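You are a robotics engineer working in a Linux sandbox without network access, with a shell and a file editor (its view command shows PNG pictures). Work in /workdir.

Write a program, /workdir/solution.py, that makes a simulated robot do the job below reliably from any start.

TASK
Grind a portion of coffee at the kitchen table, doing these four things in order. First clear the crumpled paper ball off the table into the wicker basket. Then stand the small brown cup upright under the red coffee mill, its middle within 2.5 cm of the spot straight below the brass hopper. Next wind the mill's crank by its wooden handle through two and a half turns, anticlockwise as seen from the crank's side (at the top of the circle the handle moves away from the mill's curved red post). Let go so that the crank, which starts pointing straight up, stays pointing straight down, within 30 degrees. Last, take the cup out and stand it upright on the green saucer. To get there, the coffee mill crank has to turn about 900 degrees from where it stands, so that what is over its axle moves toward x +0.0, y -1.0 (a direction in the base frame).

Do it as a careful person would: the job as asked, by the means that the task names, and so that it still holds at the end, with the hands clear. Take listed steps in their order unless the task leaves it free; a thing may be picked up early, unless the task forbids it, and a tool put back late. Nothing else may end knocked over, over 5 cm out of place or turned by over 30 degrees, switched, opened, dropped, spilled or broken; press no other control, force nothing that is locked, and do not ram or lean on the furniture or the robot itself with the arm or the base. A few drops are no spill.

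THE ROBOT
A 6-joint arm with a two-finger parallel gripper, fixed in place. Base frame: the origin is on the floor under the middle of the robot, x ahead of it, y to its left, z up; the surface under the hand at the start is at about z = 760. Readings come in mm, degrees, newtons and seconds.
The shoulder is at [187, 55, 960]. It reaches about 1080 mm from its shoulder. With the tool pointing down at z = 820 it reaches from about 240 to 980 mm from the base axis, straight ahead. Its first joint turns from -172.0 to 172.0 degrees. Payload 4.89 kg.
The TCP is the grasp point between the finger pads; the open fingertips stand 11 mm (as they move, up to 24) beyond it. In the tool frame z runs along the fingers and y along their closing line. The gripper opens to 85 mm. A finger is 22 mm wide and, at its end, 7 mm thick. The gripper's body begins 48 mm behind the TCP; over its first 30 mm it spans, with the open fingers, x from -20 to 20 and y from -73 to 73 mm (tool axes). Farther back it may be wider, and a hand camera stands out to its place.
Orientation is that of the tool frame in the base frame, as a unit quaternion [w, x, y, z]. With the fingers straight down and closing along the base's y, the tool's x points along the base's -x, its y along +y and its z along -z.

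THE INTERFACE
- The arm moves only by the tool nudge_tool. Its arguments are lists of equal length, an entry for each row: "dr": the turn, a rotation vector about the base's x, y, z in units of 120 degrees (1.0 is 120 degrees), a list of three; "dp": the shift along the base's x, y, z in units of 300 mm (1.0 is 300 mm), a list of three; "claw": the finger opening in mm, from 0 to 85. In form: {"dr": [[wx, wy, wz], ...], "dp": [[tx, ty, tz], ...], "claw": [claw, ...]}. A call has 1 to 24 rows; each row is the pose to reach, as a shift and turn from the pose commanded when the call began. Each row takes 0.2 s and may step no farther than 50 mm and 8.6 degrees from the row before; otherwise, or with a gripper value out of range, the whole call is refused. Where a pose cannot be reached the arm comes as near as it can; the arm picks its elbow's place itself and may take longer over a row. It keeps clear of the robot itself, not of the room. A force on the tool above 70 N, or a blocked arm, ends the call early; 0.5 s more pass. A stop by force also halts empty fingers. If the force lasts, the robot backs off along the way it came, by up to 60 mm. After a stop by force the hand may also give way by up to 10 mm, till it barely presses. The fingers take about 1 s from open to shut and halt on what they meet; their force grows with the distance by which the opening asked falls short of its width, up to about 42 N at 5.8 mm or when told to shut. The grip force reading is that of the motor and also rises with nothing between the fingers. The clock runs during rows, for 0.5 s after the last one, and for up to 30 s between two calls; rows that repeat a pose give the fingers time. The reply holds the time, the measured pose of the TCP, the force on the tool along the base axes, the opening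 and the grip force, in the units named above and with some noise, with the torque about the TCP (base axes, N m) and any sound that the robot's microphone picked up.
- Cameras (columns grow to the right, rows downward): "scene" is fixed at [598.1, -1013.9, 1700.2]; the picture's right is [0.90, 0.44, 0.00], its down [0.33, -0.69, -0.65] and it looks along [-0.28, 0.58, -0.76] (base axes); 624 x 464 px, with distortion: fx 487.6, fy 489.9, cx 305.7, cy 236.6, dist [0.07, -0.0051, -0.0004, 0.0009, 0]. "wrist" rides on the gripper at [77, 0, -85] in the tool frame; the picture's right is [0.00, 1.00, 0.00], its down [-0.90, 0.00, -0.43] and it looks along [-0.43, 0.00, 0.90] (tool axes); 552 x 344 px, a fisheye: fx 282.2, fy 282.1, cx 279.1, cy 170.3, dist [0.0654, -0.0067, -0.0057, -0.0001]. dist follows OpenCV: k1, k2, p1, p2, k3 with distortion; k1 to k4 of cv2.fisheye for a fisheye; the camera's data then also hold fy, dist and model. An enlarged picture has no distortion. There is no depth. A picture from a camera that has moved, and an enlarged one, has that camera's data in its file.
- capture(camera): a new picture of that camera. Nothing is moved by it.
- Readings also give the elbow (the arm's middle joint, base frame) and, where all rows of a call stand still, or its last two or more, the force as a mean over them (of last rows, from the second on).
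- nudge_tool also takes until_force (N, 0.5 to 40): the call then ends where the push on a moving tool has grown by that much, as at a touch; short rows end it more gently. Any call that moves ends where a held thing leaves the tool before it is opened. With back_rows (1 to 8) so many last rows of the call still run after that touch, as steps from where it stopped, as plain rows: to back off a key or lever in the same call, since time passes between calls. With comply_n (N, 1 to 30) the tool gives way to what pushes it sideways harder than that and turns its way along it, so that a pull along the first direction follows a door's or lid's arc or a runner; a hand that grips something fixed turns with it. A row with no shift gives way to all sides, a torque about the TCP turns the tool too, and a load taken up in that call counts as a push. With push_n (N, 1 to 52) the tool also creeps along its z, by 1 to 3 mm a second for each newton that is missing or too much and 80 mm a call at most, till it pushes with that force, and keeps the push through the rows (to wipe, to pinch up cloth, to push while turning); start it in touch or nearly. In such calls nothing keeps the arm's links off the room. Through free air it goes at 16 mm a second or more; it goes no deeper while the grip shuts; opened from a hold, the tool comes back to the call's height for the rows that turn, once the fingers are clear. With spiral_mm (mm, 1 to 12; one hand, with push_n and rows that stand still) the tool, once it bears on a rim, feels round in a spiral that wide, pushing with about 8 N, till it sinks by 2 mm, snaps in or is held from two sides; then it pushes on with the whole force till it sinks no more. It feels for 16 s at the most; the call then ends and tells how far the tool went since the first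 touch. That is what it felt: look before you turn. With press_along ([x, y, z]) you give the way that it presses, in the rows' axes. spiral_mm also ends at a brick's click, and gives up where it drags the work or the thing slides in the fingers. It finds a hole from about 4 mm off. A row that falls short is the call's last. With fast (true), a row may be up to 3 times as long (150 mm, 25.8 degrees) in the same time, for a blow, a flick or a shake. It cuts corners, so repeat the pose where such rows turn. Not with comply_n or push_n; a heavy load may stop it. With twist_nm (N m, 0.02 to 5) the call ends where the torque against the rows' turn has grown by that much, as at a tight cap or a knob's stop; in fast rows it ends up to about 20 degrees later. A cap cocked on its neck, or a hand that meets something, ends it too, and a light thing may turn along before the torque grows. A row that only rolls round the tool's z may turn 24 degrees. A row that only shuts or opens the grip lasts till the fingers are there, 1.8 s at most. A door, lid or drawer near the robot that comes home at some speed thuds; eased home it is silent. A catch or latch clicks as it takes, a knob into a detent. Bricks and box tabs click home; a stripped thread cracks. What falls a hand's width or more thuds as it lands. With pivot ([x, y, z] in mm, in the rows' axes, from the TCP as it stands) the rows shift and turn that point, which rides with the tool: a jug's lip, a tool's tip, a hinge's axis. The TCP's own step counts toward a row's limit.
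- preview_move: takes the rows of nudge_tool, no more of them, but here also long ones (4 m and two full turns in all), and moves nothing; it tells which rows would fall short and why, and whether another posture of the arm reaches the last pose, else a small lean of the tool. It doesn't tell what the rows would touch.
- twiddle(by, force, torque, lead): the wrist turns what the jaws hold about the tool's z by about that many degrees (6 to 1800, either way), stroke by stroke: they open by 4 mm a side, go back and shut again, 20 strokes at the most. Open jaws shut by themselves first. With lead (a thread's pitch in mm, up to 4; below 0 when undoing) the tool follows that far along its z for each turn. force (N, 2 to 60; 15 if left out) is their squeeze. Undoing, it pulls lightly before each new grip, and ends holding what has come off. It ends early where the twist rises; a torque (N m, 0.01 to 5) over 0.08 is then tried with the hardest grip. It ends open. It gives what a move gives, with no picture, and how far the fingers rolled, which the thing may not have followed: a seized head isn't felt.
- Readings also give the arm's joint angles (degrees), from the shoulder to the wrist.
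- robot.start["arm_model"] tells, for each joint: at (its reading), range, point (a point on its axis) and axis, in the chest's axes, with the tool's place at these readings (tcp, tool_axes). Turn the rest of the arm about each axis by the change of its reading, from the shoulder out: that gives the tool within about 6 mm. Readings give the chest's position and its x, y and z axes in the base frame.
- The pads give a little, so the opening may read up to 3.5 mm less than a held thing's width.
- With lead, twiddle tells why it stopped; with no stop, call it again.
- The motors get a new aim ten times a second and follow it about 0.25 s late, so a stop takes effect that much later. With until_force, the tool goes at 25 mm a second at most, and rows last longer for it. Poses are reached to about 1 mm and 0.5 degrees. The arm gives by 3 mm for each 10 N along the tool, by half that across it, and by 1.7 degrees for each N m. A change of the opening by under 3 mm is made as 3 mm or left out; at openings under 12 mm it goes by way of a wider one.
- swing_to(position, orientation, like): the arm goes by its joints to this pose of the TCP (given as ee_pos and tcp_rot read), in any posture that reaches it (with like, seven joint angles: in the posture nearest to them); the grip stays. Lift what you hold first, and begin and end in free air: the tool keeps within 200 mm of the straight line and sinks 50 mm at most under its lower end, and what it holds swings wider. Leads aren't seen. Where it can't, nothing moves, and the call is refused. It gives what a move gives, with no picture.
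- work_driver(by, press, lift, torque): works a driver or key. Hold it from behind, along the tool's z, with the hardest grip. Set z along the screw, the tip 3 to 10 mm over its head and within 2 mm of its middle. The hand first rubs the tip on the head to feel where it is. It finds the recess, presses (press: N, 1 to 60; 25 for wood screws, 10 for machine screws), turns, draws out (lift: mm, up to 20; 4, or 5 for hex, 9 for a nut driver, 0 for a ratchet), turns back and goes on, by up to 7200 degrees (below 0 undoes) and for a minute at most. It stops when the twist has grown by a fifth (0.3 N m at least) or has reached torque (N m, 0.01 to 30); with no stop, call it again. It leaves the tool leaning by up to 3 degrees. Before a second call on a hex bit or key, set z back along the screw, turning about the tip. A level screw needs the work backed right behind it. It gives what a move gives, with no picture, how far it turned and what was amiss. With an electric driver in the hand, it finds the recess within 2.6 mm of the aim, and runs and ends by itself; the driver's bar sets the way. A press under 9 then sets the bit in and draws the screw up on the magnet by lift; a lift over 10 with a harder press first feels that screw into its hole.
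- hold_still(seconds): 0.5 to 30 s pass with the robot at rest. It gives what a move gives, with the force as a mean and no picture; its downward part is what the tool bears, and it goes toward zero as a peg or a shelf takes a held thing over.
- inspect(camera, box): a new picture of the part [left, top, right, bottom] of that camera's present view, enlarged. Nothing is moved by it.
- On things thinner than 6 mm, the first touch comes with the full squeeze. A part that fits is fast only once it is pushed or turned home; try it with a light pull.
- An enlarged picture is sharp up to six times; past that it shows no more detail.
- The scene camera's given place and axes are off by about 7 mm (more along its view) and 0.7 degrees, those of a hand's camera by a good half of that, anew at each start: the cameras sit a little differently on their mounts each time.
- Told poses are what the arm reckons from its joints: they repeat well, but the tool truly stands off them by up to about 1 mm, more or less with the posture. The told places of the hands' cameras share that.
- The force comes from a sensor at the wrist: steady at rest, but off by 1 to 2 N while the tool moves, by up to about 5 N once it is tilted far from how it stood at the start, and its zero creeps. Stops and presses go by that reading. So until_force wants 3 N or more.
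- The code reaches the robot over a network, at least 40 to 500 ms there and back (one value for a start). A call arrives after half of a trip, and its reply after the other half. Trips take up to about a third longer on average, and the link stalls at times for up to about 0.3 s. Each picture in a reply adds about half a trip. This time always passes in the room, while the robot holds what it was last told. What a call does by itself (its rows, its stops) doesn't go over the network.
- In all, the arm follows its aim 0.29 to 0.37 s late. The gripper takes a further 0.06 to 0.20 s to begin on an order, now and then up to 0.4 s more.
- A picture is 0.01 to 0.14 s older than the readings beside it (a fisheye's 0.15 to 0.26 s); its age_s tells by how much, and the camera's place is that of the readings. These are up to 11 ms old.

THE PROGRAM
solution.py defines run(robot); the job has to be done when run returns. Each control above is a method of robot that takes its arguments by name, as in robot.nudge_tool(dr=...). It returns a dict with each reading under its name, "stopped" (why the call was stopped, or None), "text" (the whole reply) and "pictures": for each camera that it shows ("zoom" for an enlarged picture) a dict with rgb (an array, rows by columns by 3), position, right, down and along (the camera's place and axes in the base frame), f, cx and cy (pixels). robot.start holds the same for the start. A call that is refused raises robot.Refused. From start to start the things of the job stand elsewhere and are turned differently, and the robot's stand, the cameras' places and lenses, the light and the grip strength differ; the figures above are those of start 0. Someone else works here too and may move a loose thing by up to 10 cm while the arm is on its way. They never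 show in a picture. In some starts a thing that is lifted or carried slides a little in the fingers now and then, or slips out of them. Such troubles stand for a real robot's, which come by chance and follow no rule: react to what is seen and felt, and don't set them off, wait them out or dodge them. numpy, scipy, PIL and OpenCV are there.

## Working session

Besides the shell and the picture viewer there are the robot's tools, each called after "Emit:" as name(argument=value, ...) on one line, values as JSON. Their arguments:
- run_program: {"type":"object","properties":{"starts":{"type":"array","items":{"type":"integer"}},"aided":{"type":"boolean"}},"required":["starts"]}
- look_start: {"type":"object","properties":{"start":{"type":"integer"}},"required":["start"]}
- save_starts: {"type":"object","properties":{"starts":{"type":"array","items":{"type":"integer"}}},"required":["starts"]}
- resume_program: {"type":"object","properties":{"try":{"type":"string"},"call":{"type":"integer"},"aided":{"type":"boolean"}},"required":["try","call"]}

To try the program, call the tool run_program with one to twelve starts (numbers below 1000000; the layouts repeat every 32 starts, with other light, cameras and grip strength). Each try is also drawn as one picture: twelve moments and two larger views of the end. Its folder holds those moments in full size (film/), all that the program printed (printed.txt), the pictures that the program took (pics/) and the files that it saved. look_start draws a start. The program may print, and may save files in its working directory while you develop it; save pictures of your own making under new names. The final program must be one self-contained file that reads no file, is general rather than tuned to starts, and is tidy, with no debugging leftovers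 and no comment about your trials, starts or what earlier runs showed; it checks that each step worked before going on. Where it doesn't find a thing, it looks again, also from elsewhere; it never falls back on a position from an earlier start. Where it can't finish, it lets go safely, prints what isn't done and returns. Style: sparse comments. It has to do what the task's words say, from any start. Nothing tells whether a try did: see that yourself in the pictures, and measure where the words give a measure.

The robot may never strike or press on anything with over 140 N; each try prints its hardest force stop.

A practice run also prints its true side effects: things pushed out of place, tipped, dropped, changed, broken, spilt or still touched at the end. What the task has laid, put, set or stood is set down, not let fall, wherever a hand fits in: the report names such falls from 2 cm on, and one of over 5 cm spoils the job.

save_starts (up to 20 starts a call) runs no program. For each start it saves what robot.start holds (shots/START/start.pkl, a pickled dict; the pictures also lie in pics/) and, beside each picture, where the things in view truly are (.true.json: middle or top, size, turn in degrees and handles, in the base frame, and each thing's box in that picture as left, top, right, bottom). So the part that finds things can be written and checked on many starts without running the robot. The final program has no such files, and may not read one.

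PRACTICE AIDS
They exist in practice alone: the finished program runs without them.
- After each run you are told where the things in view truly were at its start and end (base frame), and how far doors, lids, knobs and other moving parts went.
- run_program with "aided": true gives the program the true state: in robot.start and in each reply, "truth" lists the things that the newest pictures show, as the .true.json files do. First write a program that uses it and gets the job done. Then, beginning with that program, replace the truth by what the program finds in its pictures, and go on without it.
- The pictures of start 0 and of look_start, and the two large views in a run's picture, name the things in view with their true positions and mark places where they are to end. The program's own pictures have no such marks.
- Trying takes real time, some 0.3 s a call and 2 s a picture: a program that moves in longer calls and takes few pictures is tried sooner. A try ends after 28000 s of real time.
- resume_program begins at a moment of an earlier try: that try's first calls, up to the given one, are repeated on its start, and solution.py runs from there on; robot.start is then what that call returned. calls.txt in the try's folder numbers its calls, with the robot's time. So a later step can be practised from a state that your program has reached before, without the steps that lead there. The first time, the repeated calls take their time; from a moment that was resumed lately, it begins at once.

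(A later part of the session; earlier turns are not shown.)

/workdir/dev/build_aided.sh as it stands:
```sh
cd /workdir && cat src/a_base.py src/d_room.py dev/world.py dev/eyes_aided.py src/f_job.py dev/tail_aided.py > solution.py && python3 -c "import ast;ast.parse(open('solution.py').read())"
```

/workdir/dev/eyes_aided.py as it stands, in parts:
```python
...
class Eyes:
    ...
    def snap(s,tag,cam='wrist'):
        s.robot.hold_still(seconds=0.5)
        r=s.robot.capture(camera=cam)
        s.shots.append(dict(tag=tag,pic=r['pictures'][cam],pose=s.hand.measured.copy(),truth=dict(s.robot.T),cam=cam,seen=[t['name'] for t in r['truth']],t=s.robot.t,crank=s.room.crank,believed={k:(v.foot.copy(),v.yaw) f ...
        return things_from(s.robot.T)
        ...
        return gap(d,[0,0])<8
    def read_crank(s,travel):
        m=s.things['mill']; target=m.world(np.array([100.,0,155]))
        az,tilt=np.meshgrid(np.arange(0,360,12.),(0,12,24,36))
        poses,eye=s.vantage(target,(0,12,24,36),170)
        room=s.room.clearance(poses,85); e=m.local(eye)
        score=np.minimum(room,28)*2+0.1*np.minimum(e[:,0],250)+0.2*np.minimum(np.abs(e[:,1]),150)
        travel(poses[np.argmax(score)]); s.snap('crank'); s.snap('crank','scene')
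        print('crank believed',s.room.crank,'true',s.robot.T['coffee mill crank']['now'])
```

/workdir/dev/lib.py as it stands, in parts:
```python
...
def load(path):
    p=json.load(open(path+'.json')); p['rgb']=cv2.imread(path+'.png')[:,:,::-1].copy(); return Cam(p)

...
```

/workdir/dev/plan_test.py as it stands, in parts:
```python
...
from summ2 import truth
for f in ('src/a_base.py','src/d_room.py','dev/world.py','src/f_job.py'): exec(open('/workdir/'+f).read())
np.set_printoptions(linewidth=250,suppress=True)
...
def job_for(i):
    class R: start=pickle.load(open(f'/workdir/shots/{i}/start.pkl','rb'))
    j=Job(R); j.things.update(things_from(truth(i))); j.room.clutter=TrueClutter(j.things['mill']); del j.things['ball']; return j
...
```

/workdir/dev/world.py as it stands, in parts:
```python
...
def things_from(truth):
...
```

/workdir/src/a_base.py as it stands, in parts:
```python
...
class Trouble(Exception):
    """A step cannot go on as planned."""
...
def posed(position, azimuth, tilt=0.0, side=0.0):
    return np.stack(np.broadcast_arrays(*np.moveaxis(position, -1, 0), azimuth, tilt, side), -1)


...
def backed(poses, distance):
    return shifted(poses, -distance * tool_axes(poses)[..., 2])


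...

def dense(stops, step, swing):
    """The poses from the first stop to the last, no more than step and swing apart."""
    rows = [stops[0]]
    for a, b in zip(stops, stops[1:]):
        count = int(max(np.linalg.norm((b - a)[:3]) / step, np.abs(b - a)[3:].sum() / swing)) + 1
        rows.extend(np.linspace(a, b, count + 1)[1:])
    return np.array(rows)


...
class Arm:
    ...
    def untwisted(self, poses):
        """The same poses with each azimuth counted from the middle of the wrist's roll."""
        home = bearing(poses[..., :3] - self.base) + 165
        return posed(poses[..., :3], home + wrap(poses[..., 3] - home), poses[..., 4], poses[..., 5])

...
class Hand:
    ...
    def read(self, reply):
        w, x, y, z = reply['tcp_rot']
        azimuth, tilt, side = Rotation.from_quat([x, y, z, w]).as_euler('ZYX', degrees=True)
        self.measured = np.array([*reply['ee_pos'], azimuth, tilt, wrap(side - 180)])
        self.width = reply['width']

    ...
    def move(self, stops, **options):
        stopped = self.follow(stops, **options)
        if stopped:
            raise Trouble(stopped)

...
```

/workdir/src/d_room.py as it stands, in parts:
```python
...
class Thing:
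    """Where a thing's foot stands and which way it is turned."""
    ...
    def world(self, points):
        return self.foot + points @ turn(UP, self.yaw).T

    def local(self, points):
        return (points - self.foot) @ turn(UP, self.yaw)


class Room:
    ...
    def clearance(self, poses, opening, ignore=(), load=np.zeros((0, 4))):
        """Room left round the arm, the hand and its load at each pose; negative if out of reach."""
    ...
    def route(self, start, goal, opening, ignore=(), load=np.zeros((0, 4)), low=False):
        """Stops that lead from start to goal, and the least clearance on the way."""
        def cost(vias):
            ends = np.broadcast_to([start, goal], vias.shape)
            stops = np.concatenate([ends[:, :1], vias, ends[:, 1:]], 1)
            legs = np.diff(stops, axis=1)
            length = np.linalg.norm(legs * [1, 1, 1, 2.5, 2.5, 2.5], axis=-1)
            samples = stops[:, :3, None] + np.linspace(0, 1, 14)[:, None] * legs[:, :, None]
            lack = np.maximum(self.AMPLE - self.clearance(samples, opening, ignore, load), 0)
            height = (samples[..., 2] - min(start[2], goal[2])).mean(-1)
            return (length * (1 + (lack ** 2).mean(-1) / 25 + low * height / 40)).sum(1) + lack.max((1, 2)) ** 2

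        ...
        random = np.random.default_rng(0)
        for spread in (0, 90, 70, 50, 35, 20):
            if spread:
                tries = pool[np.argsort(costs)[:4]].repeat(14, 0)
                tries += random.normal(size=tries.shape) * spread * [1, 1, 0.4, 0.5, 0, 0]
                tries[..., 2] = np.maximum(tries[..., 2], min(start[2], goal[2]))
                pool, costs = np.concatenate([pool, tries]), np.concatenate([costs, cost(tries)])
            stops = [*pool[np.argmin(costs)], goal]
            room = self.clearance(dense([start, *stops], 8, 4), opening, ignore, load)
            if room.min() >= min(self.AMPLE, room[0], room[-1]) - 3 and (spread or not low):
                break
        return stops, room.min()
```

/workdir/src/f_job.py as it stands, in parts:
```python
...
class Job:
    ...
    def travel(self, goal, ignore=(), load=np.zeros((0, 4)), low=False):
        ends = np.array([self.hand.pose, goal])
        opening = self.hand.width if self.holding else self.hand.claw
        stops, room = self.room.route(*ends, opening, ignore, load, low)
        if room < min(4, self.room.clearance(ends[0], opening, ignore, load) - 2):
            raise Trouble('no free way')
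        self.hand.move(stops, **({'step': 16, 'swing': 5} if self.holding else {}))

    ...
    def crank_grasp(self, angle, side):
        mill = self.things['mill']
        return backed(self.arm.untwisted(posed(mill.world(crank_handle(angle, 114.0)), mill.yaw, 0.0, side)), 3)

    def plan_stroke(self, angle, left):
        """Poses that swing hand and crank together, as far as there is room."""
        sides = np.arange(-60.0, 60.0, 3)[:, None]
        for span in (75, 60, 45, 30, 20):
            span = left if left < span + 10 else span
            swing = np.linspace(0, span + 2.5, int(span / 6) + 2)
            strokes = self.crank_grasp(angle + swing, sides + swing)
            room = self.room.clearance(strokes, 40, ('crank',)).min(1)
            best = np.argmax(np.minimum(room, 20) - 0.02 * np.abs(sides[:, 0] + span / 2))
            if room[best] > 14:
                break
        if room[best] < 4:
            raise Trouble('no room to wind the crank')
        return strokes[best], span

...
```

Emit:
run_program(starts=[0,1,2], aided=true)

```text
start 0: the program ran to its end; ended at 336 s after 190 calls; force stops 0; side effects: nutcracker was pushed out of place; picture: runs/019_start0/film.png
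truly, at the start (base frame, mm): paper ball middle [220.0, -781.0, 778.0], turned 56.0 degrees; wicker basket middle [240.0, -365.0, 812.0], turned -101.0 degrees; coffee cup middle [430.0, -530.0, 789.0], turned -63.0 degrees; spot under the coffee mill top [470.0, -445.0, 760.0], turned 0.0 degrees; coffee mill crank middle [550.0, -445.0, 963.0], turned to 0.0 degrees (shut 0.0, open 360.0); glass saucer middle [600.0, -600.0, 771.0], turned 0.0 degrees; nutcracker lever middle [730.0, -410.0, 950.0], turned to 0.0 degrees (shut 0.0, open 76.0)
truly, at the end (base frame, mm): paper ball middle [213.0, -346.0, 784.0], turned 57.0 degrees; wicker basket middle [240.0, -365.0, 812.0], turned -101.0 degrees; coffee cup middle [592.0, -607.0, 796.0], turned -140.0 degrees; spot under the coffee mill top [470.0, -445.0, 760.0], turned 0.0 degrees; coffee mill crank middle [550.0, -444.0, 867.0], turned to 901.3 degrees (shut 0.0, open 360.0); glass saucer middle [600.0, -600.0, 771.0], turned 0.0 degrees; sugar bowl middle [595.0, -750.0, 791.0], turned 0.0 degrees; pestle middle [484.0, -695.0, 776.0], turned 0.0 degrees; walnut middle [698.0, -726.0, 782.0], turned -126.0 degrees; walnut middle [741.0, -706.0, 780.0], turned 163.0 degrees; walnut middle [698.0, -774.0, 781.0], turned -54.0 degrees; mortar middle [380.0, -670.0, 804.0], turned 0.0 degrees; clay dish middle [730.0, -750.0, 778.0], turned 0.0 degrees; walnut middle [770.0, -750.0, 781.0], turned 90.0 degrees; nutcracker lever middle [717.0, -258.0, 948.0], turned to 2.3 degrees (shut 0.0, open 76.0); walnut middle [747.0, -792.0, 780.0], turned 18.0 degrees
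truly, parts that move: coffee mill crank turns from 0 (shut) to 360 (open) degrees: 0 at the start, 0 to 901.3 on the way, 901.3 at the end; nutcracker lever turns from 0 (shut) to 76 (open) degrees: 0 at the start, 0 to 2.3 on the way, 2.3 at the end; pastry press lever turns from 0 (shut) to 76 (open) degrees: 0 at the start, 0 to 0 on the way, 0 at the end; flip turns from 0 (shut) to 125 (open) degrees: -0 at the start, -0 to -0 on the way, -0 at the end
  28.9 look ball      at [-250. -336.    0.] diff [0. 0. 0.] yaw 0 tilt 0 
  32.6 confirm ball   at [-250. -336.    0.] diff [0. 0. 0.] yaw 0 tilt 0 
  take ball az 56 tilt 0.0 delta 0 width 33.7
  47.9 still basket   at [-230.   80.    0.] diff [0. 0. 0.] yaw 0 tilt 0 
  set down dz -0.5 az 54 width 33.7
  64.3 look ball      at [-257.   99.    6.] diff [-23.  26.  -3.] yaw 57 tilt 0 MOVED
  67.5 look basket    at [-230.   80.    0.] diff [0. 0. 0.] yaw 0 tilt 0 
  73.9 look cup       at [-45. -75.   0.] diff [0. 0. 0.] yaw 0 tilt 0 
  79.9 confirm cup    at [-45. -75.   0.] diff [0. 0. 0.] yaw 0 tilt 0 
  take cup az 273 tilt 12.0 delta -24 width 64.8
  set down dz 1.2 az 207 width 64.4
 100.2 look cup       at [-62. -40.   0.] diff [-1. -0.  0.] yaw 4 tilt 0 
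 104.6 confirm cup    at [-62. -40.   0.] diff [0. 0. 0.] yaw 0 tilt 0 
  take cup az 223 tilt 53.0 delta -12 width 59.6
  set down dz -1.1 az 223 width 57.6
 123.5 look cup       at [2. 2. 0.] diff [1. 2. 0.] yaw -4 tilt 0 
trouble: the arm fell short
crank believed 900.0 true 901.3
 266.6 look saucer    at [ 130. -155.    0.] diff [0. 0. 0.] yaw 0 tilt 0 
 273.4 look cup       at [2. 2. 0.] diff [0. 0. 0.] yaw 0 tilt 0 
 281.7 confirm cup    at [2. 2. 0.] diff [0. 0. 0.] yaw 0 tilt 0 
  take cup az 225 tilt 53.0 delta -6 width 59.2
  set down dz 0.5 az 213 width 59.2
 300.6 look saucer    at [ 130. -155.    0.] diff [0. 0. 0.] yaw 0 tilt 0 
 305.1 look cup       at [-40. -39.   0.] diff [0. 1. 0.] yaw 1 tilt 0 
 310.5 confirm cup    at [-40. -39.   0.] diff [0. 0. 0.] yaw 0 tilt 0 
  take cup az 220 tilt 25.0 delta 0 width 62.5
  set down dz -2.6 az 220 width 62.5
 331.4 look saucer    at [ 130. -155.    0.] diff [0. 0. 0.] yaw 0 tilt 0 
 333.9 look cup       at [ 130. -155.    7.] diff [ 0.  1. -3.] yaw 0 tilt 0 
All four steps are done.
t 336.0 calls 191

start 1: the program ran to its end; ended at 340 s after 185 calls; force stops 0; side effects: none; picture: runs/019_start1/film.png
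truly, at the start (base frame, mm): paper ball middle [511.0, 595.0, 778.0], turned 44.0 degrees; wicker basket middle [455.0, 299.0, 812.0], turned 138.0 degrees; coffee cup middle [211.0, 465.0, 789.0], turned -53.0 degrees; spot under the coffee mill top [230.0, 612.0, 760.0], turned 135.0 degrees; coffee mill crank middle [173.0, 668.0, 963.0], turned to 0.0 degrees (shut 0.0, open 360.0); glass saucer middle [247.0, 813.0, 771.0], turned 135.0 degrees; kitchen roll middle [700.0, 191.0, 880.0], turned 135.0 degrees
truly, at the end (base frame, mm): paper ball middle [469.0, 342.0, 784.0], turned 62.0 degrees; wicker basket middle [455.0, 299.0, 812.0], turned 138.0 degrees; coffee cup middle [258.0, 810.0, 796.0], turned -17.0 degrees; spot under the coffee mill top [230.0, 612.0, 760.0], turned 135.0 degrees; coffee mill crank middle [172.0, 666.0, 867.0], turned to 902.7 degrees (shut 0.0, open 360.0); glass saucer middle [247.0, 813.0, 771.0], turned 135.0 degrees; nutcracker lever middle [21.0, 771.0, 950.0], turned to 0.0 degrees (shut 0.0, open 76.0); sugar bowl middle [357.0, 916.0, 791.0], turned 135.0 degrees; pestle middle [397.0, 798.0, 776.0], turned 135.0 degrees; walnut middle [268.0, 972.0, 782.0], turned 9.0 degrees; walnut middle [223.0, 988.0, 780.0], turned -62.0 degrees; walnut middle [301.0, 1005.0, 781.0], turned 81.0 degrees; clay dish middle [262.0, 1011.0, 778.0], turned 135.0 degrees; nutcracker middle [48.0, 797.0, 801.0], turned 135.0 degrees; mortar middle [453.0, 707.0, 804.0], turned 135.0 degrees; walnut middle [233.0, 1040.0, 781.0], turned -135.0 degrees
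truly, parts that move: coffee mill crank turns from 0 (shut) to 360 (open) degrees: 0 at the start, -0.1 to 902.7 on the way, 902.7 at the end; nutcracker lever turns from 0 (shut) to 76 (open) degrees: 0 at the start, 0 to 0 on the way, 0 at the end; pastry press lever turns from 0 (shut) to 76 (open) degrees: 0 at the start, 0 to 0 on the way, 0 at the end
  29.1 look ball      at [-211. -187.    0.] diff [0. 0. 0.] yaw 0 tilt 0 
  34.1 confirm ball   at [-211. -187.    0.] diff [0. 0. 0.] yaw 0 tilt 0 
  take ball az 131 tilt 12.0 delta -138 width 36.0
  47.2 still basket   at [-380.   62.    0.] diff [0. 0. 0.] yaw 0 tilt 0 
  set down dz 2.3 az 129 width 35.2
  75.7 look ball      at [-360.   22.    6.] diff [13. 35. -3.] yaw 62 tilt 0 MOVED
  78.8 look basket    at [-380.   62.    0.] diff [0. 0. 0.] yaw 0 tilt 0 
  83.3 look cup       at [-80. 116.   0.] diff [0. 0. 0.] yaw 0 tilt 0 
  89.1 confirm cup    at [-80. 116.   0.] diff [0. 0. 0.] yaw 0 tilt 0 
  take cup az 172 tilt 53.0 delta 0 width 60.0
  set down dz 0.2 az 214 width 60.0
 111.2 look cup       at [-0. -0.  0.] diff [ 1. -0.  0.] yaw 0 tilt 0 
crank believed 900.0 true 902.7
 261.8 look saucer    at [ 130. -154.    0.] diff [0. 0. 0.] yaw 0 tilt 0 
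 267.5 look cup       at [-0. -0.  0.] diff [0. 0. 0.] yaw 0 tilt 0 
 283.8 confirm cup    at [-0. -0.  0.] diff [0. 0. 0.] yaw 0 tilt 0 
  take cup az 220 tilt 53.0 delta 6 width 60.0
  set down dz 0.8 az 214 width 59.6
 305.0 look saucer    at [ 130. -154.    0.] diff [0. 0. 0.] yaw 0 tilt 0 
 309.5 look cup       at [-119.  -40.    0.] diff [-0.  1.  0.] yaw 0 tilt 0 
 315.0 confirm cup    at [-119.  -40.    0.] diff [0. 0. 0.] yaw 0 tilt 0 
  take cup az 220 tilt 12.0 delta 12 width 64.8
  set down dz -2.0 az 220 width 64.8
 336.7 look saucer    at [ 130. -154.    0.] diff [0. 0. 0.] yaw 0 tilt 0 
 339.5 look cup       at [ 130. -155.    7.] diff [ 0.  1. -3.] yaw 0 tilt 0 
All four steps are done.
t 339.5 calls 186

start 2: the program ran to its end; ended at 344 s after 175 calls; force stops 0; side effects: none; picture: runs/019_start2/film.png
truly, at the start (base frame, mm): paper ball middle [758.0, 130.0, 778.0], turned -178.0 degrees; wicker basket middle [474.0, -6.0, 812.0], turned 145.0 degrees; coffee cup middle [445.0, 253.0, 789.0], turned 139.0 degrees; spot under the coffee mill top [545.0, 370.0, 760.0], turned 90.0 degrees; coffee mill crank middle [545.0, 450.0, 963.0], turned to 0.0 degrees (shut 0.0, open 360.0); glass saucer middle [700.0, 500.0, 771.0], turned 90.0 degrees; nutcracker lever middle [510.0, 630.0, 950.0], turned to 0.0 degrees (shut 0.0, open 76.0)
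truly, at the end (base frame, mm): paper ball middle [468.0, -34.0, 784.0], turned 142.0 degrees; wicker basket middle [474.0, -6.0, 812.0], turned 145.0 degrees; coffee cup middle [695.0, 510.0, 796.0], turned 109.0 degrees; spot under the coffee mill top [545.0, 370.0, 760.0], turned 90.0 degrees; coffee mill crank middle [542.0, 450.0, 867.0], turned to 902.8 degrees (shut 0.0, open 360.0); glass saucer middle [700.0, 500.0, 771.0], turned 90.0 degrees; nutcracker lever middle [510.0, 630.0, 950.0], turned to 0.0 degrees (shut 0.0, open 76.0); sugar bowl middle [850.0, 495.0, 791.0], turned 90.0 degrees; pestle middle [795.0, 384.0, 776.0], turned 90.0 degrees; walnut middle [826.0, 598.0, 782.0], turned -36.0 degrees; walnut middle [806.0, 641.0, 780.0], turned -107.0 degrees; walnut middle [874.0, 598.0, 781.0], turned 36.0 degrees; mortar middle [770.0, 280.0, 804.0], turned 90.0 degrees; clay dish middle [850.0, 630.0, 778.0], turned 90.0 degrees; nutcracker middle [547.0, 630.0, 801.0], turned 90.0 degrees; walnut middle [850.0, 670.0, 781.0], turned -180.0 degrees
truly, parts that move: coffee mill crank turns from 0 (shut) to 360 (open) degrees: 0 at the start, -0.1 to 902.8 on the way, 902.8 at the end; nutcracker lever turns from 0 (shut) to 76 (open) degrees: 0 at the start, 0 to 0 on the way, 0 at the end; pastry press lever turns from 0 (shut) to 76 (open) degrees: 0 at the start, 0 to 0 on the way, 0 at the end
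  32.0 look ball      at [-240. -213.    0.] diff [0. 0. 0.] yaw 0 tilt 0 
  35.0 confirm ball   at [-240. -213.    0.] diff [0. 0. 0.] yaw 0 tilt 0 
  take ball az 224 tilt 0.0 delta 132 width 38.4
  53.6 still basket   at [-376.   71.    0.] diff [0. 0. 0.] yaw 0 tilt 0 
  set down dz 0.8 az 222 width 38.4
  71.7 look ball      at [-404.   77.    6.] diff [ -0. -34.  -3.] yaw 142 tilt 0 MOVED
  75.3 look basket    at [-376.   71.    0.] diff [0. 0. 0.] yaw 0 tilt 0 
  79.6 look cup       at [-124.   92.    0.] diff [0. 0. 0.] yaw 0 tilt 0 
  84.4 confirm cup    at [-124.   92.    0.] diff [0. 0. 0.] yaw 0 tilt 0 
  take cup az 235 tilt 53.0 delta -174 width 57.9
  set down dz -0.2 az 223 width 57.9
 105.7 look cup       at [ 1. -1.  0.] diff [0. 1. 0.] yaw 0 tilt 0 
crank believed 900.0 true 902.8
 262.8 look saucer    at [ 130. -155.    0.] diff [0. 0. 0.] yaw 0 tilt 0 
 269.7 look cup       at [ 1. -1.  0.] diff [0. 0. 0.] yaw 0 tilt 0 
 281.4 confirm cup    at [ 1. -1.  0.] diff [0. 0. 0.] yaw 0 tilt 0 
  take cup az 223 tilt 53.0 delta -174 width 58.5
  set down dz 0.3 az 205 width 58.5
 304.3 look saucer    at [ 130. -155.    0.] diff [0. 0. 0.] yaw 0 tilt 0 
 309.1 look cup       at [-99. -41.   0.] diff [1. 1. 0.] yaw 0 tilt 0 
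 315.6 confirm cup    at [-99. -41.   0.] diff [0. 0. 0.] yaw 0 tilt 0 
  take cup az 223 tilt 12.0 delta -156 width 64.8
  set down dz -2.3 az 223 width 64.8
 338.7 look saucer    at [ 130. -155.    0.] diff [0. 0. 0.] yaw 0 tilt 0 
 341.7 look cup       at [ 130. -154.    7.] diff [-1. -0. -3.] yaw 0 tilt 0 
All four steps are done.
t 344.1 calls 176
```

```bash
cd /workdir && cat > dev/log.py <<'EOF'
import sys,pickle,numpy as np
for f in ('src/a_base.py','src/d_room.py','dev/world.py'): exec(open('/workdir/'+f).read())
d=pickle.load(open(sys.argv[1]+'/shots.pkl','rb')); m=things_from(d['shots'][-1]['truth'])['mill']
a,b=(float(x) for x in sys.argv[2:4])
for k,(t,p,w,f,st,T) in enumerate(d['log']):
    if a<=t<=b: print(k,round(t,1),np.round(m.local(np.array(p))),w,f,st,T.get('coffee mill crank',[0]*4)[3],T.get('nutcracker lever'))
EOF
python3 dev/log.py runs/019_start0 120 200; sed -n 60,110p runs/019_start0/calls.txt | cut -c1-200; ls runs/019_start0/film
```

```text
80 121.0 [-28. -27.  94.] 85.1 [-1.7, 1.1, -0.9] None 0.0 ([730.0, -410.0, 950.0], None, None, 0.0)
81 122.4 [-58. -66. 180.] 85.1 [-1.2, 0.8, 0.4] None 0.0 ([730.0, -410.0, 950.0], None, None, 0.0)
82 123.5 [-58. -66. 180.] 85.1 [-1.3, 0.6, 0.4] None 0.0 ([730.0, -410.0, 950.0], None, None, 0.0)
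83 123.5 [-58. -66. 180.] None None None 0.0 ([730.0, -410.0, 950.0], None, None, 0.0)
84 125.1 [-58. -66. 180.] 41.6 [-1.6, 0.9, 0.6] None 0.0 ([730.0, -410.0, 950.0], None, None, 0.0)
85 130.9 [ 30. -46. 323.] 41.6 [0.9, 0.5, 0.2] None 0.0 ([730.0, -410.0, 950.0], None, None, 0.0)
86 134.6 [113.  33. 268.] 41.6 [1.8, 0.7, 0.0] None 0.0 ([730.0, -410.0, 950.0], None, None, 0.0)
87 136.3 [113.   2. 228.] 41.6 [1.7, 0.0, 0.2] None 0.0 ([730.0, -410.0, 950.0], None, None, 0.0)
88 137.8 [113.   2. 228.] 21.6 [2.0, -0.3, 1.2] None -0.0 ([730.0, -410.0, 950.0], None, None, 0.0)
89 141.1 [113. -70. 176.] 21.6 [-4.0, 1.8, 8.8] None 74.7 ([730.0, -410.0, 950.0], None, None, 0.0)
90 143.1 [113. -70. 176.] 41.6 [-3.2, 0.7, 1.1] None 74.7 ([730.0, -410.0, 950.0], None, None, 0.0)
91 145.8 [114. -68. 176.] 41.6 [1.4, -0.3, 0.1] None 74.7 ([730.0, -410.0, 950.0], None, None, 0.0)
92 147.3 [114. -68. 176.] 21.6 [1.3, 1.1, 1.1] None 74.7 ([730.0, -410.0, 950.0], None, None, 0.0)
93 150.7 [113. -37.  95.] 21.6 [-1.4, -8.5, 1.7] None 150.9 ([730.0, -410.0, 950.0], None, None, 0.0)
94 152.6 [113. -37.  94.] 41.6 [-4.9, 0.4, 0.8] None 151.1 ([730.0, -410.0, 950.0], None, None, 0.0)
95 155.4 [114. -35.  97.] 41.6 [-0.2, 0.2, -0.1] None 151.1 ([730.0, -410.0, 950.0], None, None, 0.0)
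96 156.9 [114. -35.  97.] 21.6 [-1.2, 3.0, 0.4] None 151.0 ([730.0, -410.0, 950.0], None, None, 0.0)
97 160.2 [113.  48. 108.] 21.6 [-10.1, 3.4, 0.9] None 227.4 ([730.0, -410.0, 950.0], None, None, 0.0)
98 161.5 [114.  49. 108.] 41.6 [-6.4, 1.1, 0.4] None 227.4 ([730.0, -410.0, 950.0], None, None, 0.0)
99 166.0 [113.  52. 107.] 41.6 [2.1, 0.1, -0.2] None 227.4 ([730.0, -410.0, 950.0], None, None, 0.0)
100 167.5 [113.  52. 107.] 21.6 [2.2, -0.2, 0.1] None 227.3 ([730.0, -410.0, 950.0], None, None, 0.0)
101 170.8 [113.  59. 195.] 21.6 [-4.6, -0.2, -6.6] None 303.3 ([730.0, -410.0, 950.0], None, None, 0.0)
102 173.0 [113.  59. 195.] 41.6 [-2.2, -0.2, 0.3] None 303.3 ([730.0, -410.0, 950.0], None, None, 0.0)
103 175.9 [114.  64. 193.] 41.6 [2.4, -0.3, 0.2] None 303.3 ([730.0, -410.0, 950.0], None, None, 0.0)
104 177.4 [114.  63. 194.] 21.6 [2.8, -3.5, 2.0] None 300.9 ([730.0, -410.0, 950.0], None, None, 0.0)
105 180.7 [113. -21. 226.] 21.6 [-4.7, 6.3, 2.9] None 375.0 ([730.0, -410.0, 950.0], None, None, 0.0)
106 182.7 [113. -21. 226.] 41.6 [-3.3, 0.9, 0.5] None 375.0 ([730.0, -410.0, 950.0], None, None, 0.0)
107 186.0 [113. -17. 226.] 41.6 [1.9, -0.1, 0.4] None 375.0 ([730.0, -410.0, 950.0], None, None, 0.0)
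108 187.5 [114. -17. 226.] 21.6 [1.7, -0.3, 0.2] None 375.0 ([730.0, -410.0, 950.0], None, None, 0.0)
109 190.8 [113. -73. 158.] 21.6 [-2.9, 1.5, 7.9] None 449.9 ([730.0, -410.0, 950.0], None, None, 0.0)
110 192.5 [113. -73. 158.] 41.6 [-3.3, 0.8, 0.8] None 449.9 ([730.0, -410.0, 950.0], None, None, 0.0)
111 195.1 [114. -70. 159.] 41.6 [1.3, 0.2, -0.4] None 449.9 ([730.0, -410.0, 950.0], None, None, 0.0)
112 196.6 [114. -71. 158.] 21.6 [1.0, 0.4, 0.2] None 449.9 ([730.0, -410.0, 950.0], None, None, 0.0)
113 199.9 [114. -20.  88.] 21.6 [0.7, -8.1, 1.0] None 525.6 ([730.0, -410.0, 950.0], None, None, 0.0)
60 94.7 s hold_still
61 94.7 s capture
62 96.1 s nudge_tool
63 97.8 s nudge_tool
64 99.2 s nudge_tool
65 100.2 s hold_still
66 100.3 s capture
67 103.5 s nudge_tool
68 104.6 s hold_still
69 104.6 s capture
70 106.4 s nudge_tool
71 108.1 s nudge_tool
72 109.0 s nudge_tool
73 110.5 s nudge_tool
74 113.5 s nudge_tool
75 114.5 s hold_still
76 116.8 s nudge_tool
77 117.8 s hold_still
78 118.0 s capture
79 119.3 s nudge_tool
80 121.0 s nudge_tool
81 122.4 s nudge_tool
82 123.5 s hold_still
83 123.5 s capture
84 125.1 s nudge_tool
85 130.9 s nudge_tool
86 134.6 s nudge_tool
87 136.3 s nudge_tool
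88 137.8 s nudge_tool
89 141.1 s nudge_tool
90 143.1 s nudge_tool
91 145.8 s nudge_tool
92 147.3 s nudge_tool
93 150.7 s nudge_tool
94 152.6 s nudge_tool
95 155.4 s nudge_tool
96 156.9 s nudge_tool
97 160.2 s nudge_tool
98 161.5 s nudge_tool
99 166.0 s nudge_tool
100 167.5 s nudge_tool
101 170.8 s nudge_tool
102 173.0 s nudge_tool
103 175.9 s nudge_tool
104 177.4 s nudge_tool
105 180.7 s nudge_tool
106 182.7 s nudge_tool
107 186.0 s nudge_tool
108 187.5 s nudge_tool
109 190.8 s nudge_tool
110 192.5 s nudge_tool
00_0s.png
01_22s.png
02_45s.png
03_66s.png
04_90s.png
05_109s.png
06_138s.png
07_166s.png
08_209s.png
09_249s.png
10_297s.png
11_336s.png
```

View /workdir/runs/019_start0/film.png

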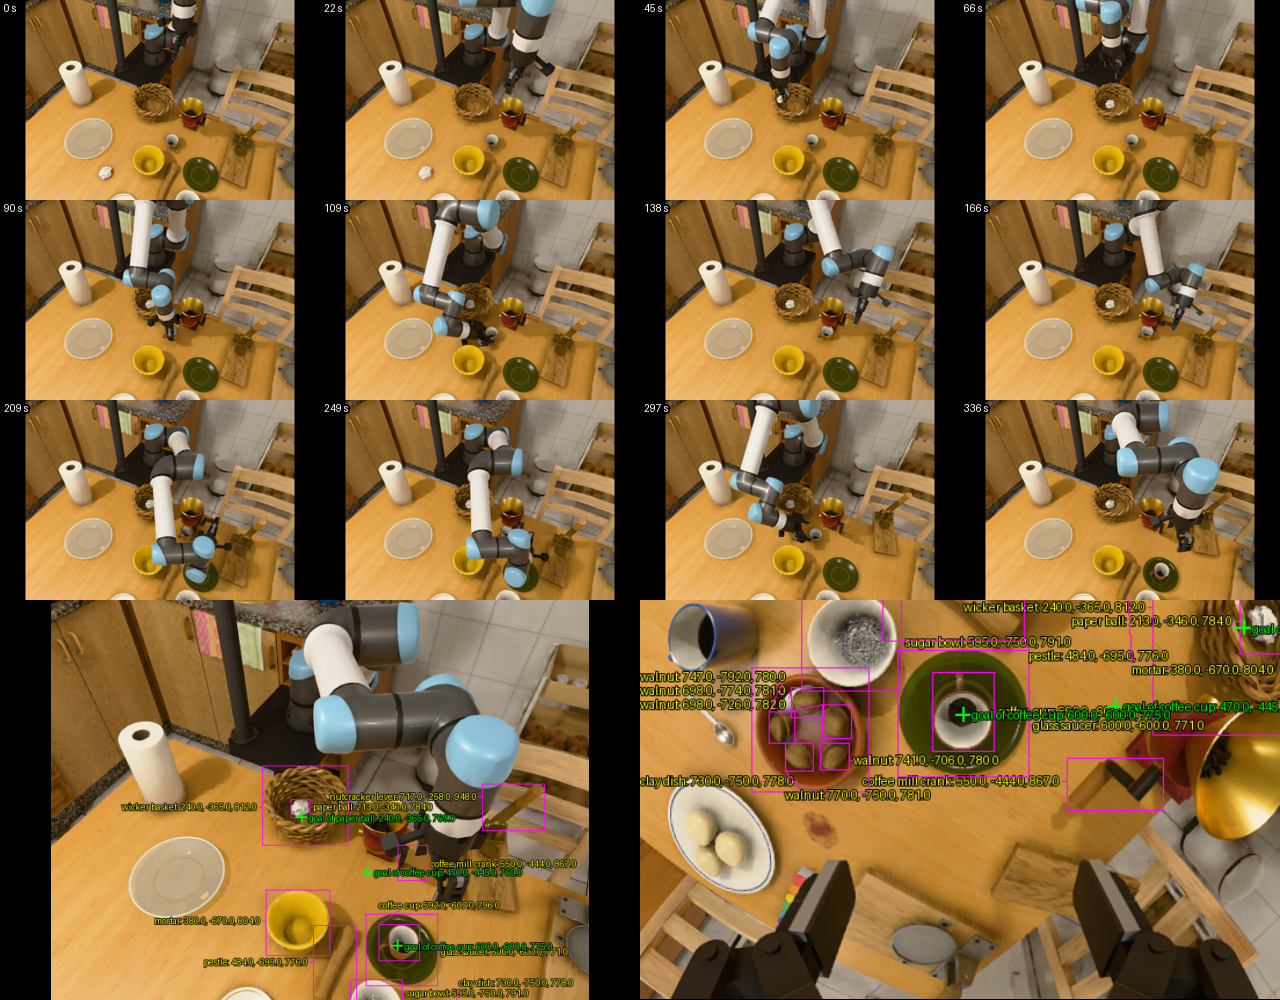

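```bash
cd /workdir && python3 dev/log.py runs/019_start0 238 270; python3 - <<'EOF'
import pickle,numpy as np
d=pickle.load(open('/workdir/runs/019_start0/shots.pkl','rb'))
for s in d['shots']: print(s['tag'],s.get('t'),np.round(s['pose']))
EOF
```

```text
129 239.6 [114. -71. 139.] 21.6 [-1.2, -3.4, 7.5] None 824.7 ([730.0, -410.0, 950.0], None, None, 0.0)
130 241.4 [114. -71. 139.] 41.6 [-2.8, 0.5, 0.9] None 824.8 ([730.0, -410.0, 950.0], None, None, 0.0)
131 243.9 [114. -68. 140.] 41.6 [0.6, -0.1, 0.4] None 824.8 ([730.0, -410.0, 950.0], None, None, 0.0)
132 245.4 [114. -68. 140.] 21.6 [0.6, 1.2, 0.5] None 824.8 ([730.0, -410.0, 950.0], None, None, 0.0)
133 248.7 [113.  -1.  86.] 21.6 [-3.4, -6.0, 1.1] None 901.2 ([730.0, -410.0, 950.0], None, None, 0.0)
134 250.5 [113.  -1.  86.] 41.6 [-5.3, 1.0, 1.0] None 901.3 ([730.0, -410.0, 950.0], None, None, 0.0)
135 251.8 [113. -31. 100.] 41.6 [-5.3, 1.1, 0.4] None 901.3 ([730.0, -410.0, 950.0], None, None, 0.0)
136 253.1 [112. -30. 100.] 71.6 [-5.6, 0.7, 0.9] None 901.3 ([730.0, -410.0, 950.0], None, None, 0.0)
137 254.0 [112. -31. 100.] 71.6 [-5.4, 0.8, 0.7] None 901.3 ([730.0, -410.0, 950.0], None, None, 0.0)
138 255.3 [112. -31. 100.] 85.1 [-5.3, 0.9, 0.8] None 901.3 ([730.0, -410.0, 950.0], None, None, 0.0)
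139 260.2 [167.  75. 293.] 85.1 [0.6, 0.4, 0.0] None 901.3 ([716.0, -224.0, 947.0], None, None, 0.0)
140 261.3 [167.  75. 292.] 85.1 [0.0, -0.2, 0.0] None 901.3 ([716.0, -224.0, 947.0], None, None, 0.0)
141 261.3 [167.  75. 292.] None None None 901.3 ([716.0, -224.0, 947.0], None, None, 0.0)
142 262.5 [167.  75. 292.] 85.1 [0.4, -0.2, 0.2] None 901.3 ([716.0, -224.0, 947.0], None, None, 0.0)
143 262.5 [167.  75. 292.] None None None 901.3 ([716.0, -224.0, 947.0], None, None, 0.0)
144 265.5 [ 130. -155.  210.] 85.1 [0.2, -0.1, 0.8] None 901.3 None
145 266.6 [ 130. -155.  210.] 85.1 [0.6, 0.2, 0.5] None 901.3 None
146 266.6 [ 130. -155.  210.] None None None 901.3 None
start None [ 357. -350. 1190.  180.    0.    0.]
start None [ 357. -350. 1190.  180.    0.    0.]
survey 4.1 [ 310. -615. 1210. -114.    3.   -0.]
survey 7.8 [ 244. -537. 1210. -164.    3.    0.]
survey 11.5 [ 261. -438. 1210.  146.    3.    0.]
survey 15.3 [ 348. -386. 1210.   96.    3.    0.]
survey 19.0 [ 444. -419. 1210.   46.    3.    0.]
survey 22.7 [ 480. -514. 1210.   -4.    3.   -0.]
survey 23.9 [ 480. -514. 1210.   -4.    3.   -0.]
look ball 28.9 [ 220. -781.  928.   -0.   -0.   -0.]
confirm ball 32.6 [ 221. -781.  846.   56.   -0.    0.]
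still basket 47.9 [ 235. -371.  930.   54.    0.    0.]
look ball 64.3 [ 236. -371.  937.   60.   -0.   -0.]
look basket 67.5 [ 239. -364. 1050.   60.   -0.   -0.]
look cup 73.9 [ 425. -520.  968. -132.   -0.   -0.]
confirm cup 79.9 [ 425. -535.  863.  -87.   12.   -0.]
held 94.7 [ 407. -486.  804. -153.   12.   -0.]
look cup 100.2 [ 381. -497.  965. -156.   12.    0.]
confirm cup 104.6 [ 380. -512.  855. -137.   53.   -0.]
held 117.8 [ 461. -454.  798. -137.   53.   -0.]
look cup 123.5 [ 412. -511.  940. -132.   36.    0.]
crank 261.3 [ 637. -370. 1053.   48.   36.    0.]
crank 262.5 [ 637. -370. 1053.   48.   36.    0.]
look saucer 266.6 [ 600. -600.  970.   48.    0.   -0.]
look cup 273.4 [ 391. -408.  940.  156.   36.    0.]
confirm cup 281.7 [ 445. -471.  855. -135.   53.   -0.]
held 293.6 [ 420. -492.  800. -147.   53.   -0.]
look saucer 300.6 [ 600. -599.  970. -144.   -0.   -0.]
look cup 305.1 [ 409. -508.  965. -132.   12.   -0.]
confirm cup 310.5 [ 405. -504.  858. -140.   25.   -0.]
held 325.2 [ 595. -604.  809. -140.   25.    0.]
look saucer 331.4 [ 600. -600.  970. -144.    0.   -0.]
look cup 333.9 [ 600. -600.  979. -144.    0.   -0.]
```

```bash
cd /workdir && python3 - <<'EOF'
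s=open('src/d_room.py').read()
s=s.replace('''        """Stops that lead from start to goal, and the least clearance on the way."""
''','''        """Stops that lead from start to goal, and the least clearance once a cramped start is left."""
        cramp = max(0.0, self.TIGHT - self.clearance(start, opening, ignore, load))

        def room_at(poses):
            return self.clearance(poses, opening, ignore, load) + cramp * (stride(poses - start) < 45)

''')
s=s.replace("length = np.linalg.norm(legs * [1, 1, 1, 2.5, 2.5, 2.5], axis=-1)","length = stride(legs)")
s=s.replace("self.AMPLE - self.clearance(samples, opening, ignore, load)","self.AMPLE - room_at(samples)").replace("room = self.clearance(dense([start, *stops], 8, 4), opening, ignore, load)","room = room_at(dense([start, *stops], 8, 4))")
open('src/d_room.py','w').write(s)
s=open('src/a_base.py').read()
s=s.replace('''def dense(''','''def stride(change):
    """How far the hand goes for a change of pose."""
    return np.linalg.norm(change * [1, 1, 1, 2.5, 2.5, 2.5], axis=-1)


def dense(''')
open('src/a_base.py','w').write(s)
s=open('src/f_job.py').read()
a=s.index("        ends = np.array([self.hand.pose, goal])"); b=s.index("        self.hand.move(stops, **")
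s=s[:a]+'''        opening = self.hand.width if self.holding else self.hand.claw
        stops, room = self.room.route(self.hand.pose, goal, opening, ignore, load, low)
        if room < 2:
            raise Trouble('no free way')
'''+s[b:]
s=s.replace('''            room = self.room.clearance(strokes, 40, ('crank',)).min(1)
            best = np.argmax(np.minimum(room, 20) - 0.02 * np.abs(sides[:, 0] + span / 2))
''','''            visited = np.concatenate([strokes, backed(strokes[:, [0, -1]], 50)], 1)
            room = self.room.clearance(visited, 42, ('crank',)).min(1)
            best = np.argmax(np.minimum(room, 20) - 0.1 * np.abs(sides[:, 0] + span / 2))
''').replace("sides = np.arange(-60.0, 60.0, 3)[:, None]","sides = np.arange(-54.0, 45.0, 3)[:, None]")
open('src/f_job.py','w').write(s)
s=open('dev/eyes_aided.py').read()
a=s.index("    def read_crank")
s=s[:a]+'''    def read_crank(s,travel):
        m=s.things['mill']; target=m.world(np.array([100.,0,155]))
        for az,tilt in ((0,0),(90,0),(200,25)):
            poses=s.room.arm.untwisted(backed(posed(target,m.yaw+az+np.arange(-30,31,10.),tilt),190))
            room=s.room.clearance(poses,85)
            if room.max()<20: continue
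            travel(poses[np.argmax(np.minimum(room,28)-0.1*np.abs(np.arange(-30,31,10.)))]); s.snap('crank')
        s.snap('crank','scene')
        print('crank believed',s.room.crank,'true',s.robot.T['coffee mill crank']['now'])
'''
open('dev/eyes_aided.py','w').write(s)
EOF
cat > dev/t5.py <<'EOF'
exec(open('/workdir/dev/plan_test.py').read().split("if __name__")[0])
for i in range(32):
    j=job_for(i); m=j.things['mill']; j.things['cup']=Thing(m.foot); a=0; out=[]; last=None; worst=99
    while a<899:
        j.room.crank=a
        try: st,span=j.plan_stroke(a,900-a)
        except Trouble: out.append('FAIL'); break
        worst=min(worst,j.room.clearance(st,42,('crank',)).min())
        if last is not None: worst=min(worst,j.room.clearance(j.crank_grasp(a,np.linspace(last,st[0,5],12)),42,('crank',)).min())
        out.append(f'{a%360:.0f}:{st[0,5]:.0f}+{span:.0f}'); a+=span; last=st[-1,5]
    print(i,round(worst),len(out),' '.join(out))
EOF
python3 dev/t5.py
```

```text
0 8 13 0:-45+75 75:-30+75 150:3+60 210:-36+75 285:-39+75 0:-45+75 75:-30+75 150:3+60 210:-36+75 285:-39+75 0:-45+75 75:-30+75 150:6+30
1 7 13 0:-54+75 75:-30+60 135:-12+60 195:-36+75 270:-42+75 345:-54+75 60:-45+75 135:-12+60 195:-36+75 270:-42+75 345:-54+75 60:-45+75 135:-3+45
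2 7 13 0:-48+75 75:-33+75 150:0+60 210:-48+75 285:-39+75 0:-48+75 75:-33+75 150:0+60 210:-48+75 285:-39+75 0:-48+75 75:-33+75 150:6+30
3 5 12 0:-39+75 75:-18+75 150:0+75 225:-48+75 300:-39+75 15:-39+75 90:-15+75 165:-39+75 240:-39+75 315:-39+75 30:-39+75 105:-12+75
4 6 18 0:-48+60 60:-39+60 120:-15+45 165:9+30 195:-6+20 215:-36+75 290:-36+60 350:-48+60 50:-42+60 110:-15+45 155:6+30 185:-6+20 205:-6+45 250:-45+75 325:-45+60 25:-45+60 85:-33+60 145:0+35
5 7 12 0:-39+75 75:-27+75 150:-6+75 225:-48+75 300:-39+75 15:-39+75 90:-21+75 165:-39+75 240:-39+75 315:-39+75 30:-39+75 105:-18+75
6 7 12 0:-39+75 75:-18+75 150:0+75 225:-48+75 300:-39+75 15:-39+75 90:-15+75 165:-39+75 240:-39+75 315:-39+75 30:-39+75 105:-12+75
7 7 13 0:-42+75 75:-30+75 150:-6+75 225:-48+75 300:-39+75 15:-42+75 90:-24+75 165:9+60 225:-48+75 300:-39+75 15:-42+75 90:-24+75 165:12+15
8 7 13 0:-54+75 75:-30+60 135:-12+60 195:-36+75 270:-42+75 345:-54+75 60:-45+75 135:-12+60 195:-36+75 270:-42+75 345:-54+75 60:-45+75 135:-3+45
9 7 13 0:-45+75 75:-30+75 150:3+60 210:-54+75 285:-39+75 0:-45+75 75:-30+75 150:3+60 210:-54+75 285:-39+75 0:-45+75 75:-30+75 150:6+30
10 7 15 0:-42+60 60:-48+75 135:-9+45 180:-39+75 255:-42+75 330:-42+60 30:-54+75 105:-15+45 150:-3+45 195:-54+75 270:-45+75 345:-42+60 45:-54+75 120:-12+45 165:12+15
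11 7 12 0:-39+75 75:-27+75 150:-6+75 225:-48+75 300:-39+75 15:-39+75 90:-21+75 165:-39+75 240:-39+75 315:-39+75 30:-39+75 105:-18+75
12 -1 17 0:-42+60 60:-36+60 120:-9+45 165:12+30 195:-6+20 215:-36+75 290:-51+75 5:-42+60 65:-33+60 125:-18+60 185:27+20 205:-42+75 280:-48+75 355:-42+60 55:-36+60 115:-12+45 160:9+20
13 7 12 0:-39+75 75:-27+75 150:-6+75 225:-48+75 300:-39+75 15:-39+75 90:-21+75 165:-39+75 240:-39+75 315:-39+75 30:-39+75 105:-18+75
14 5 12 0:-39+75 75:-18+75 150:0+75 225:-48+75 300:-39+75 15:-39+75 90:-15+75 165:-39+75 240:-39+75 315:-39+75 30:-39+75 105:-12+75
15 7 12 0:-39+75 75:-18+75 150:0+75 225:-48+75 300:-39+75 15:-39+75 90:-15+75 165:-39+75 240:-39+75 315:-39+75 30:-39+75 105:-12+75
16 7 13 0:-39+75 75:-18+75 150:3+75 225:-48+75 300:-39+75 15:-39+75 90:-15+75 165:12+60 225:-48+75 300:-39+75 15:-39+75 90:-15+75 165:12+15
17 7 13 0:-51+75 75:-39+75 150:-6+60 210:-54+75 285:-42+75 0:-51+75 75:-39+75 150:-6+60 210:-54+75 285:-42+75 0:-51+75 75:-39+75 150:6+30
18 7 13 0:-51+75 75:-27+60 135:-12+60 195:-36+75 270:-39+75 345:-51+75 60:-42+75 135:-12+60 195:-36+75 270:-39+75 345:-51+75 60:-42+75 135:0+45
19 7 18 0:-48+60 60:-42+60 120:-15+45 165:9+30 195:-6+20 215:-12+45 260:-48+75 335:-48+60 35:-45+60 95:-21+45 140:-9+45 185:-6+20 205:-6+45 250:-45+75 325:-45+60 25:-48+60 85:-33+60 145:0+35
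20 7 12 0:-39+75 75:-18+75 150:0+75 225:-48+75 300:-39+75 15:-39+75 90:-15+75 165:-39+75 240:-39+75 315:-39+75 30:-39+75 105:-12+75
21 5 12 0:-39+75 75:-18+75 150:0+75 225:-48+75 300:-39+75 15:-39+75 90:-15+75 165:-39+75 240:-39+75 315:-39+75 30:-39+75 105:-12+75
22 7 13 0:-42+75 75:-27+75 150:-6+75 225:-48+75 300:-39+75 15:-39+75 90:-21+75 165:9+60 225:-48+75 300:-39+75 15:-39+75 90:-21+75 165:12+15
23 8 13 0:-48+75 75:-36+75 150:-3+60 210:-54+75 285:-39+75 0:-48+75 75:-36+75 150:-3+60 210:-54+75 285:-39+75 0:-48+75 75:-36+75 150:6+30
24 7 12 0:-39+75 75:-27+75 150:-6+75 225:-48+75 300:-39+75 15:-39+75 90:-21+75 165:-39+75 240:-39+75 315:-39+75 30:-39+75 105:-18+75
25 7 13 0:-39+75 75:-18+75 150:0+75 225:-48+75 300:-39+75 15:-39+75 90:-15+75 165:12+60 225:-48+75 300:-39+75 15:-39+75 90:-15+75 165:12+15
26 7 13 0:-42+75 75:-27+75 150:-6+75 225:-48+75 300:-39+75 15:-39+75 90:-21+75 165:9+60 225:-48+75 300:-39+75 15:-39+75 90:-21+75 165:12+15
27 7 12 0:-39+75 75:-27+75 150:-6+75 225:-48+75 300:-39+75 15:-39+75 90:-21+75 165:-39+75 240:-39+75 315:-39+75 30:-39+75 105:-18+75
28 7 12 0:-39+75 75:-27+75 150:-6+75 225:-48+75 300:-39+75 15:-39+75 90:-21+75 165:-39+75 240:-39+75 315:-39+75 30:-39+75 105:-18+75
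29 8 13 0:-48+75 75:-36+75 150:-3+60 210:-54+75 285:-39+75 0:-48+75 75:-36+75 150:-3+60 210:-54+75 285:-39+75 0:-48+75 75:-36+75 150:6+30
30 7 12 0:-39+75 75:-27+75 150:-6+75 225:-48+75 300:-39+75 15:-39+75 90:-21+75 165:-39+75 240:-39+75 315:-39+75 30:-39+75 105:-18+75
31 7 12 0:-39+75 75:-27+75 150:-6+75 225:-48+75 300:-39+75 15:-39+75 90:-21+75 165:-39+75 240:-39+75 315:-39+75 30:-39+75 105:-18+75
```

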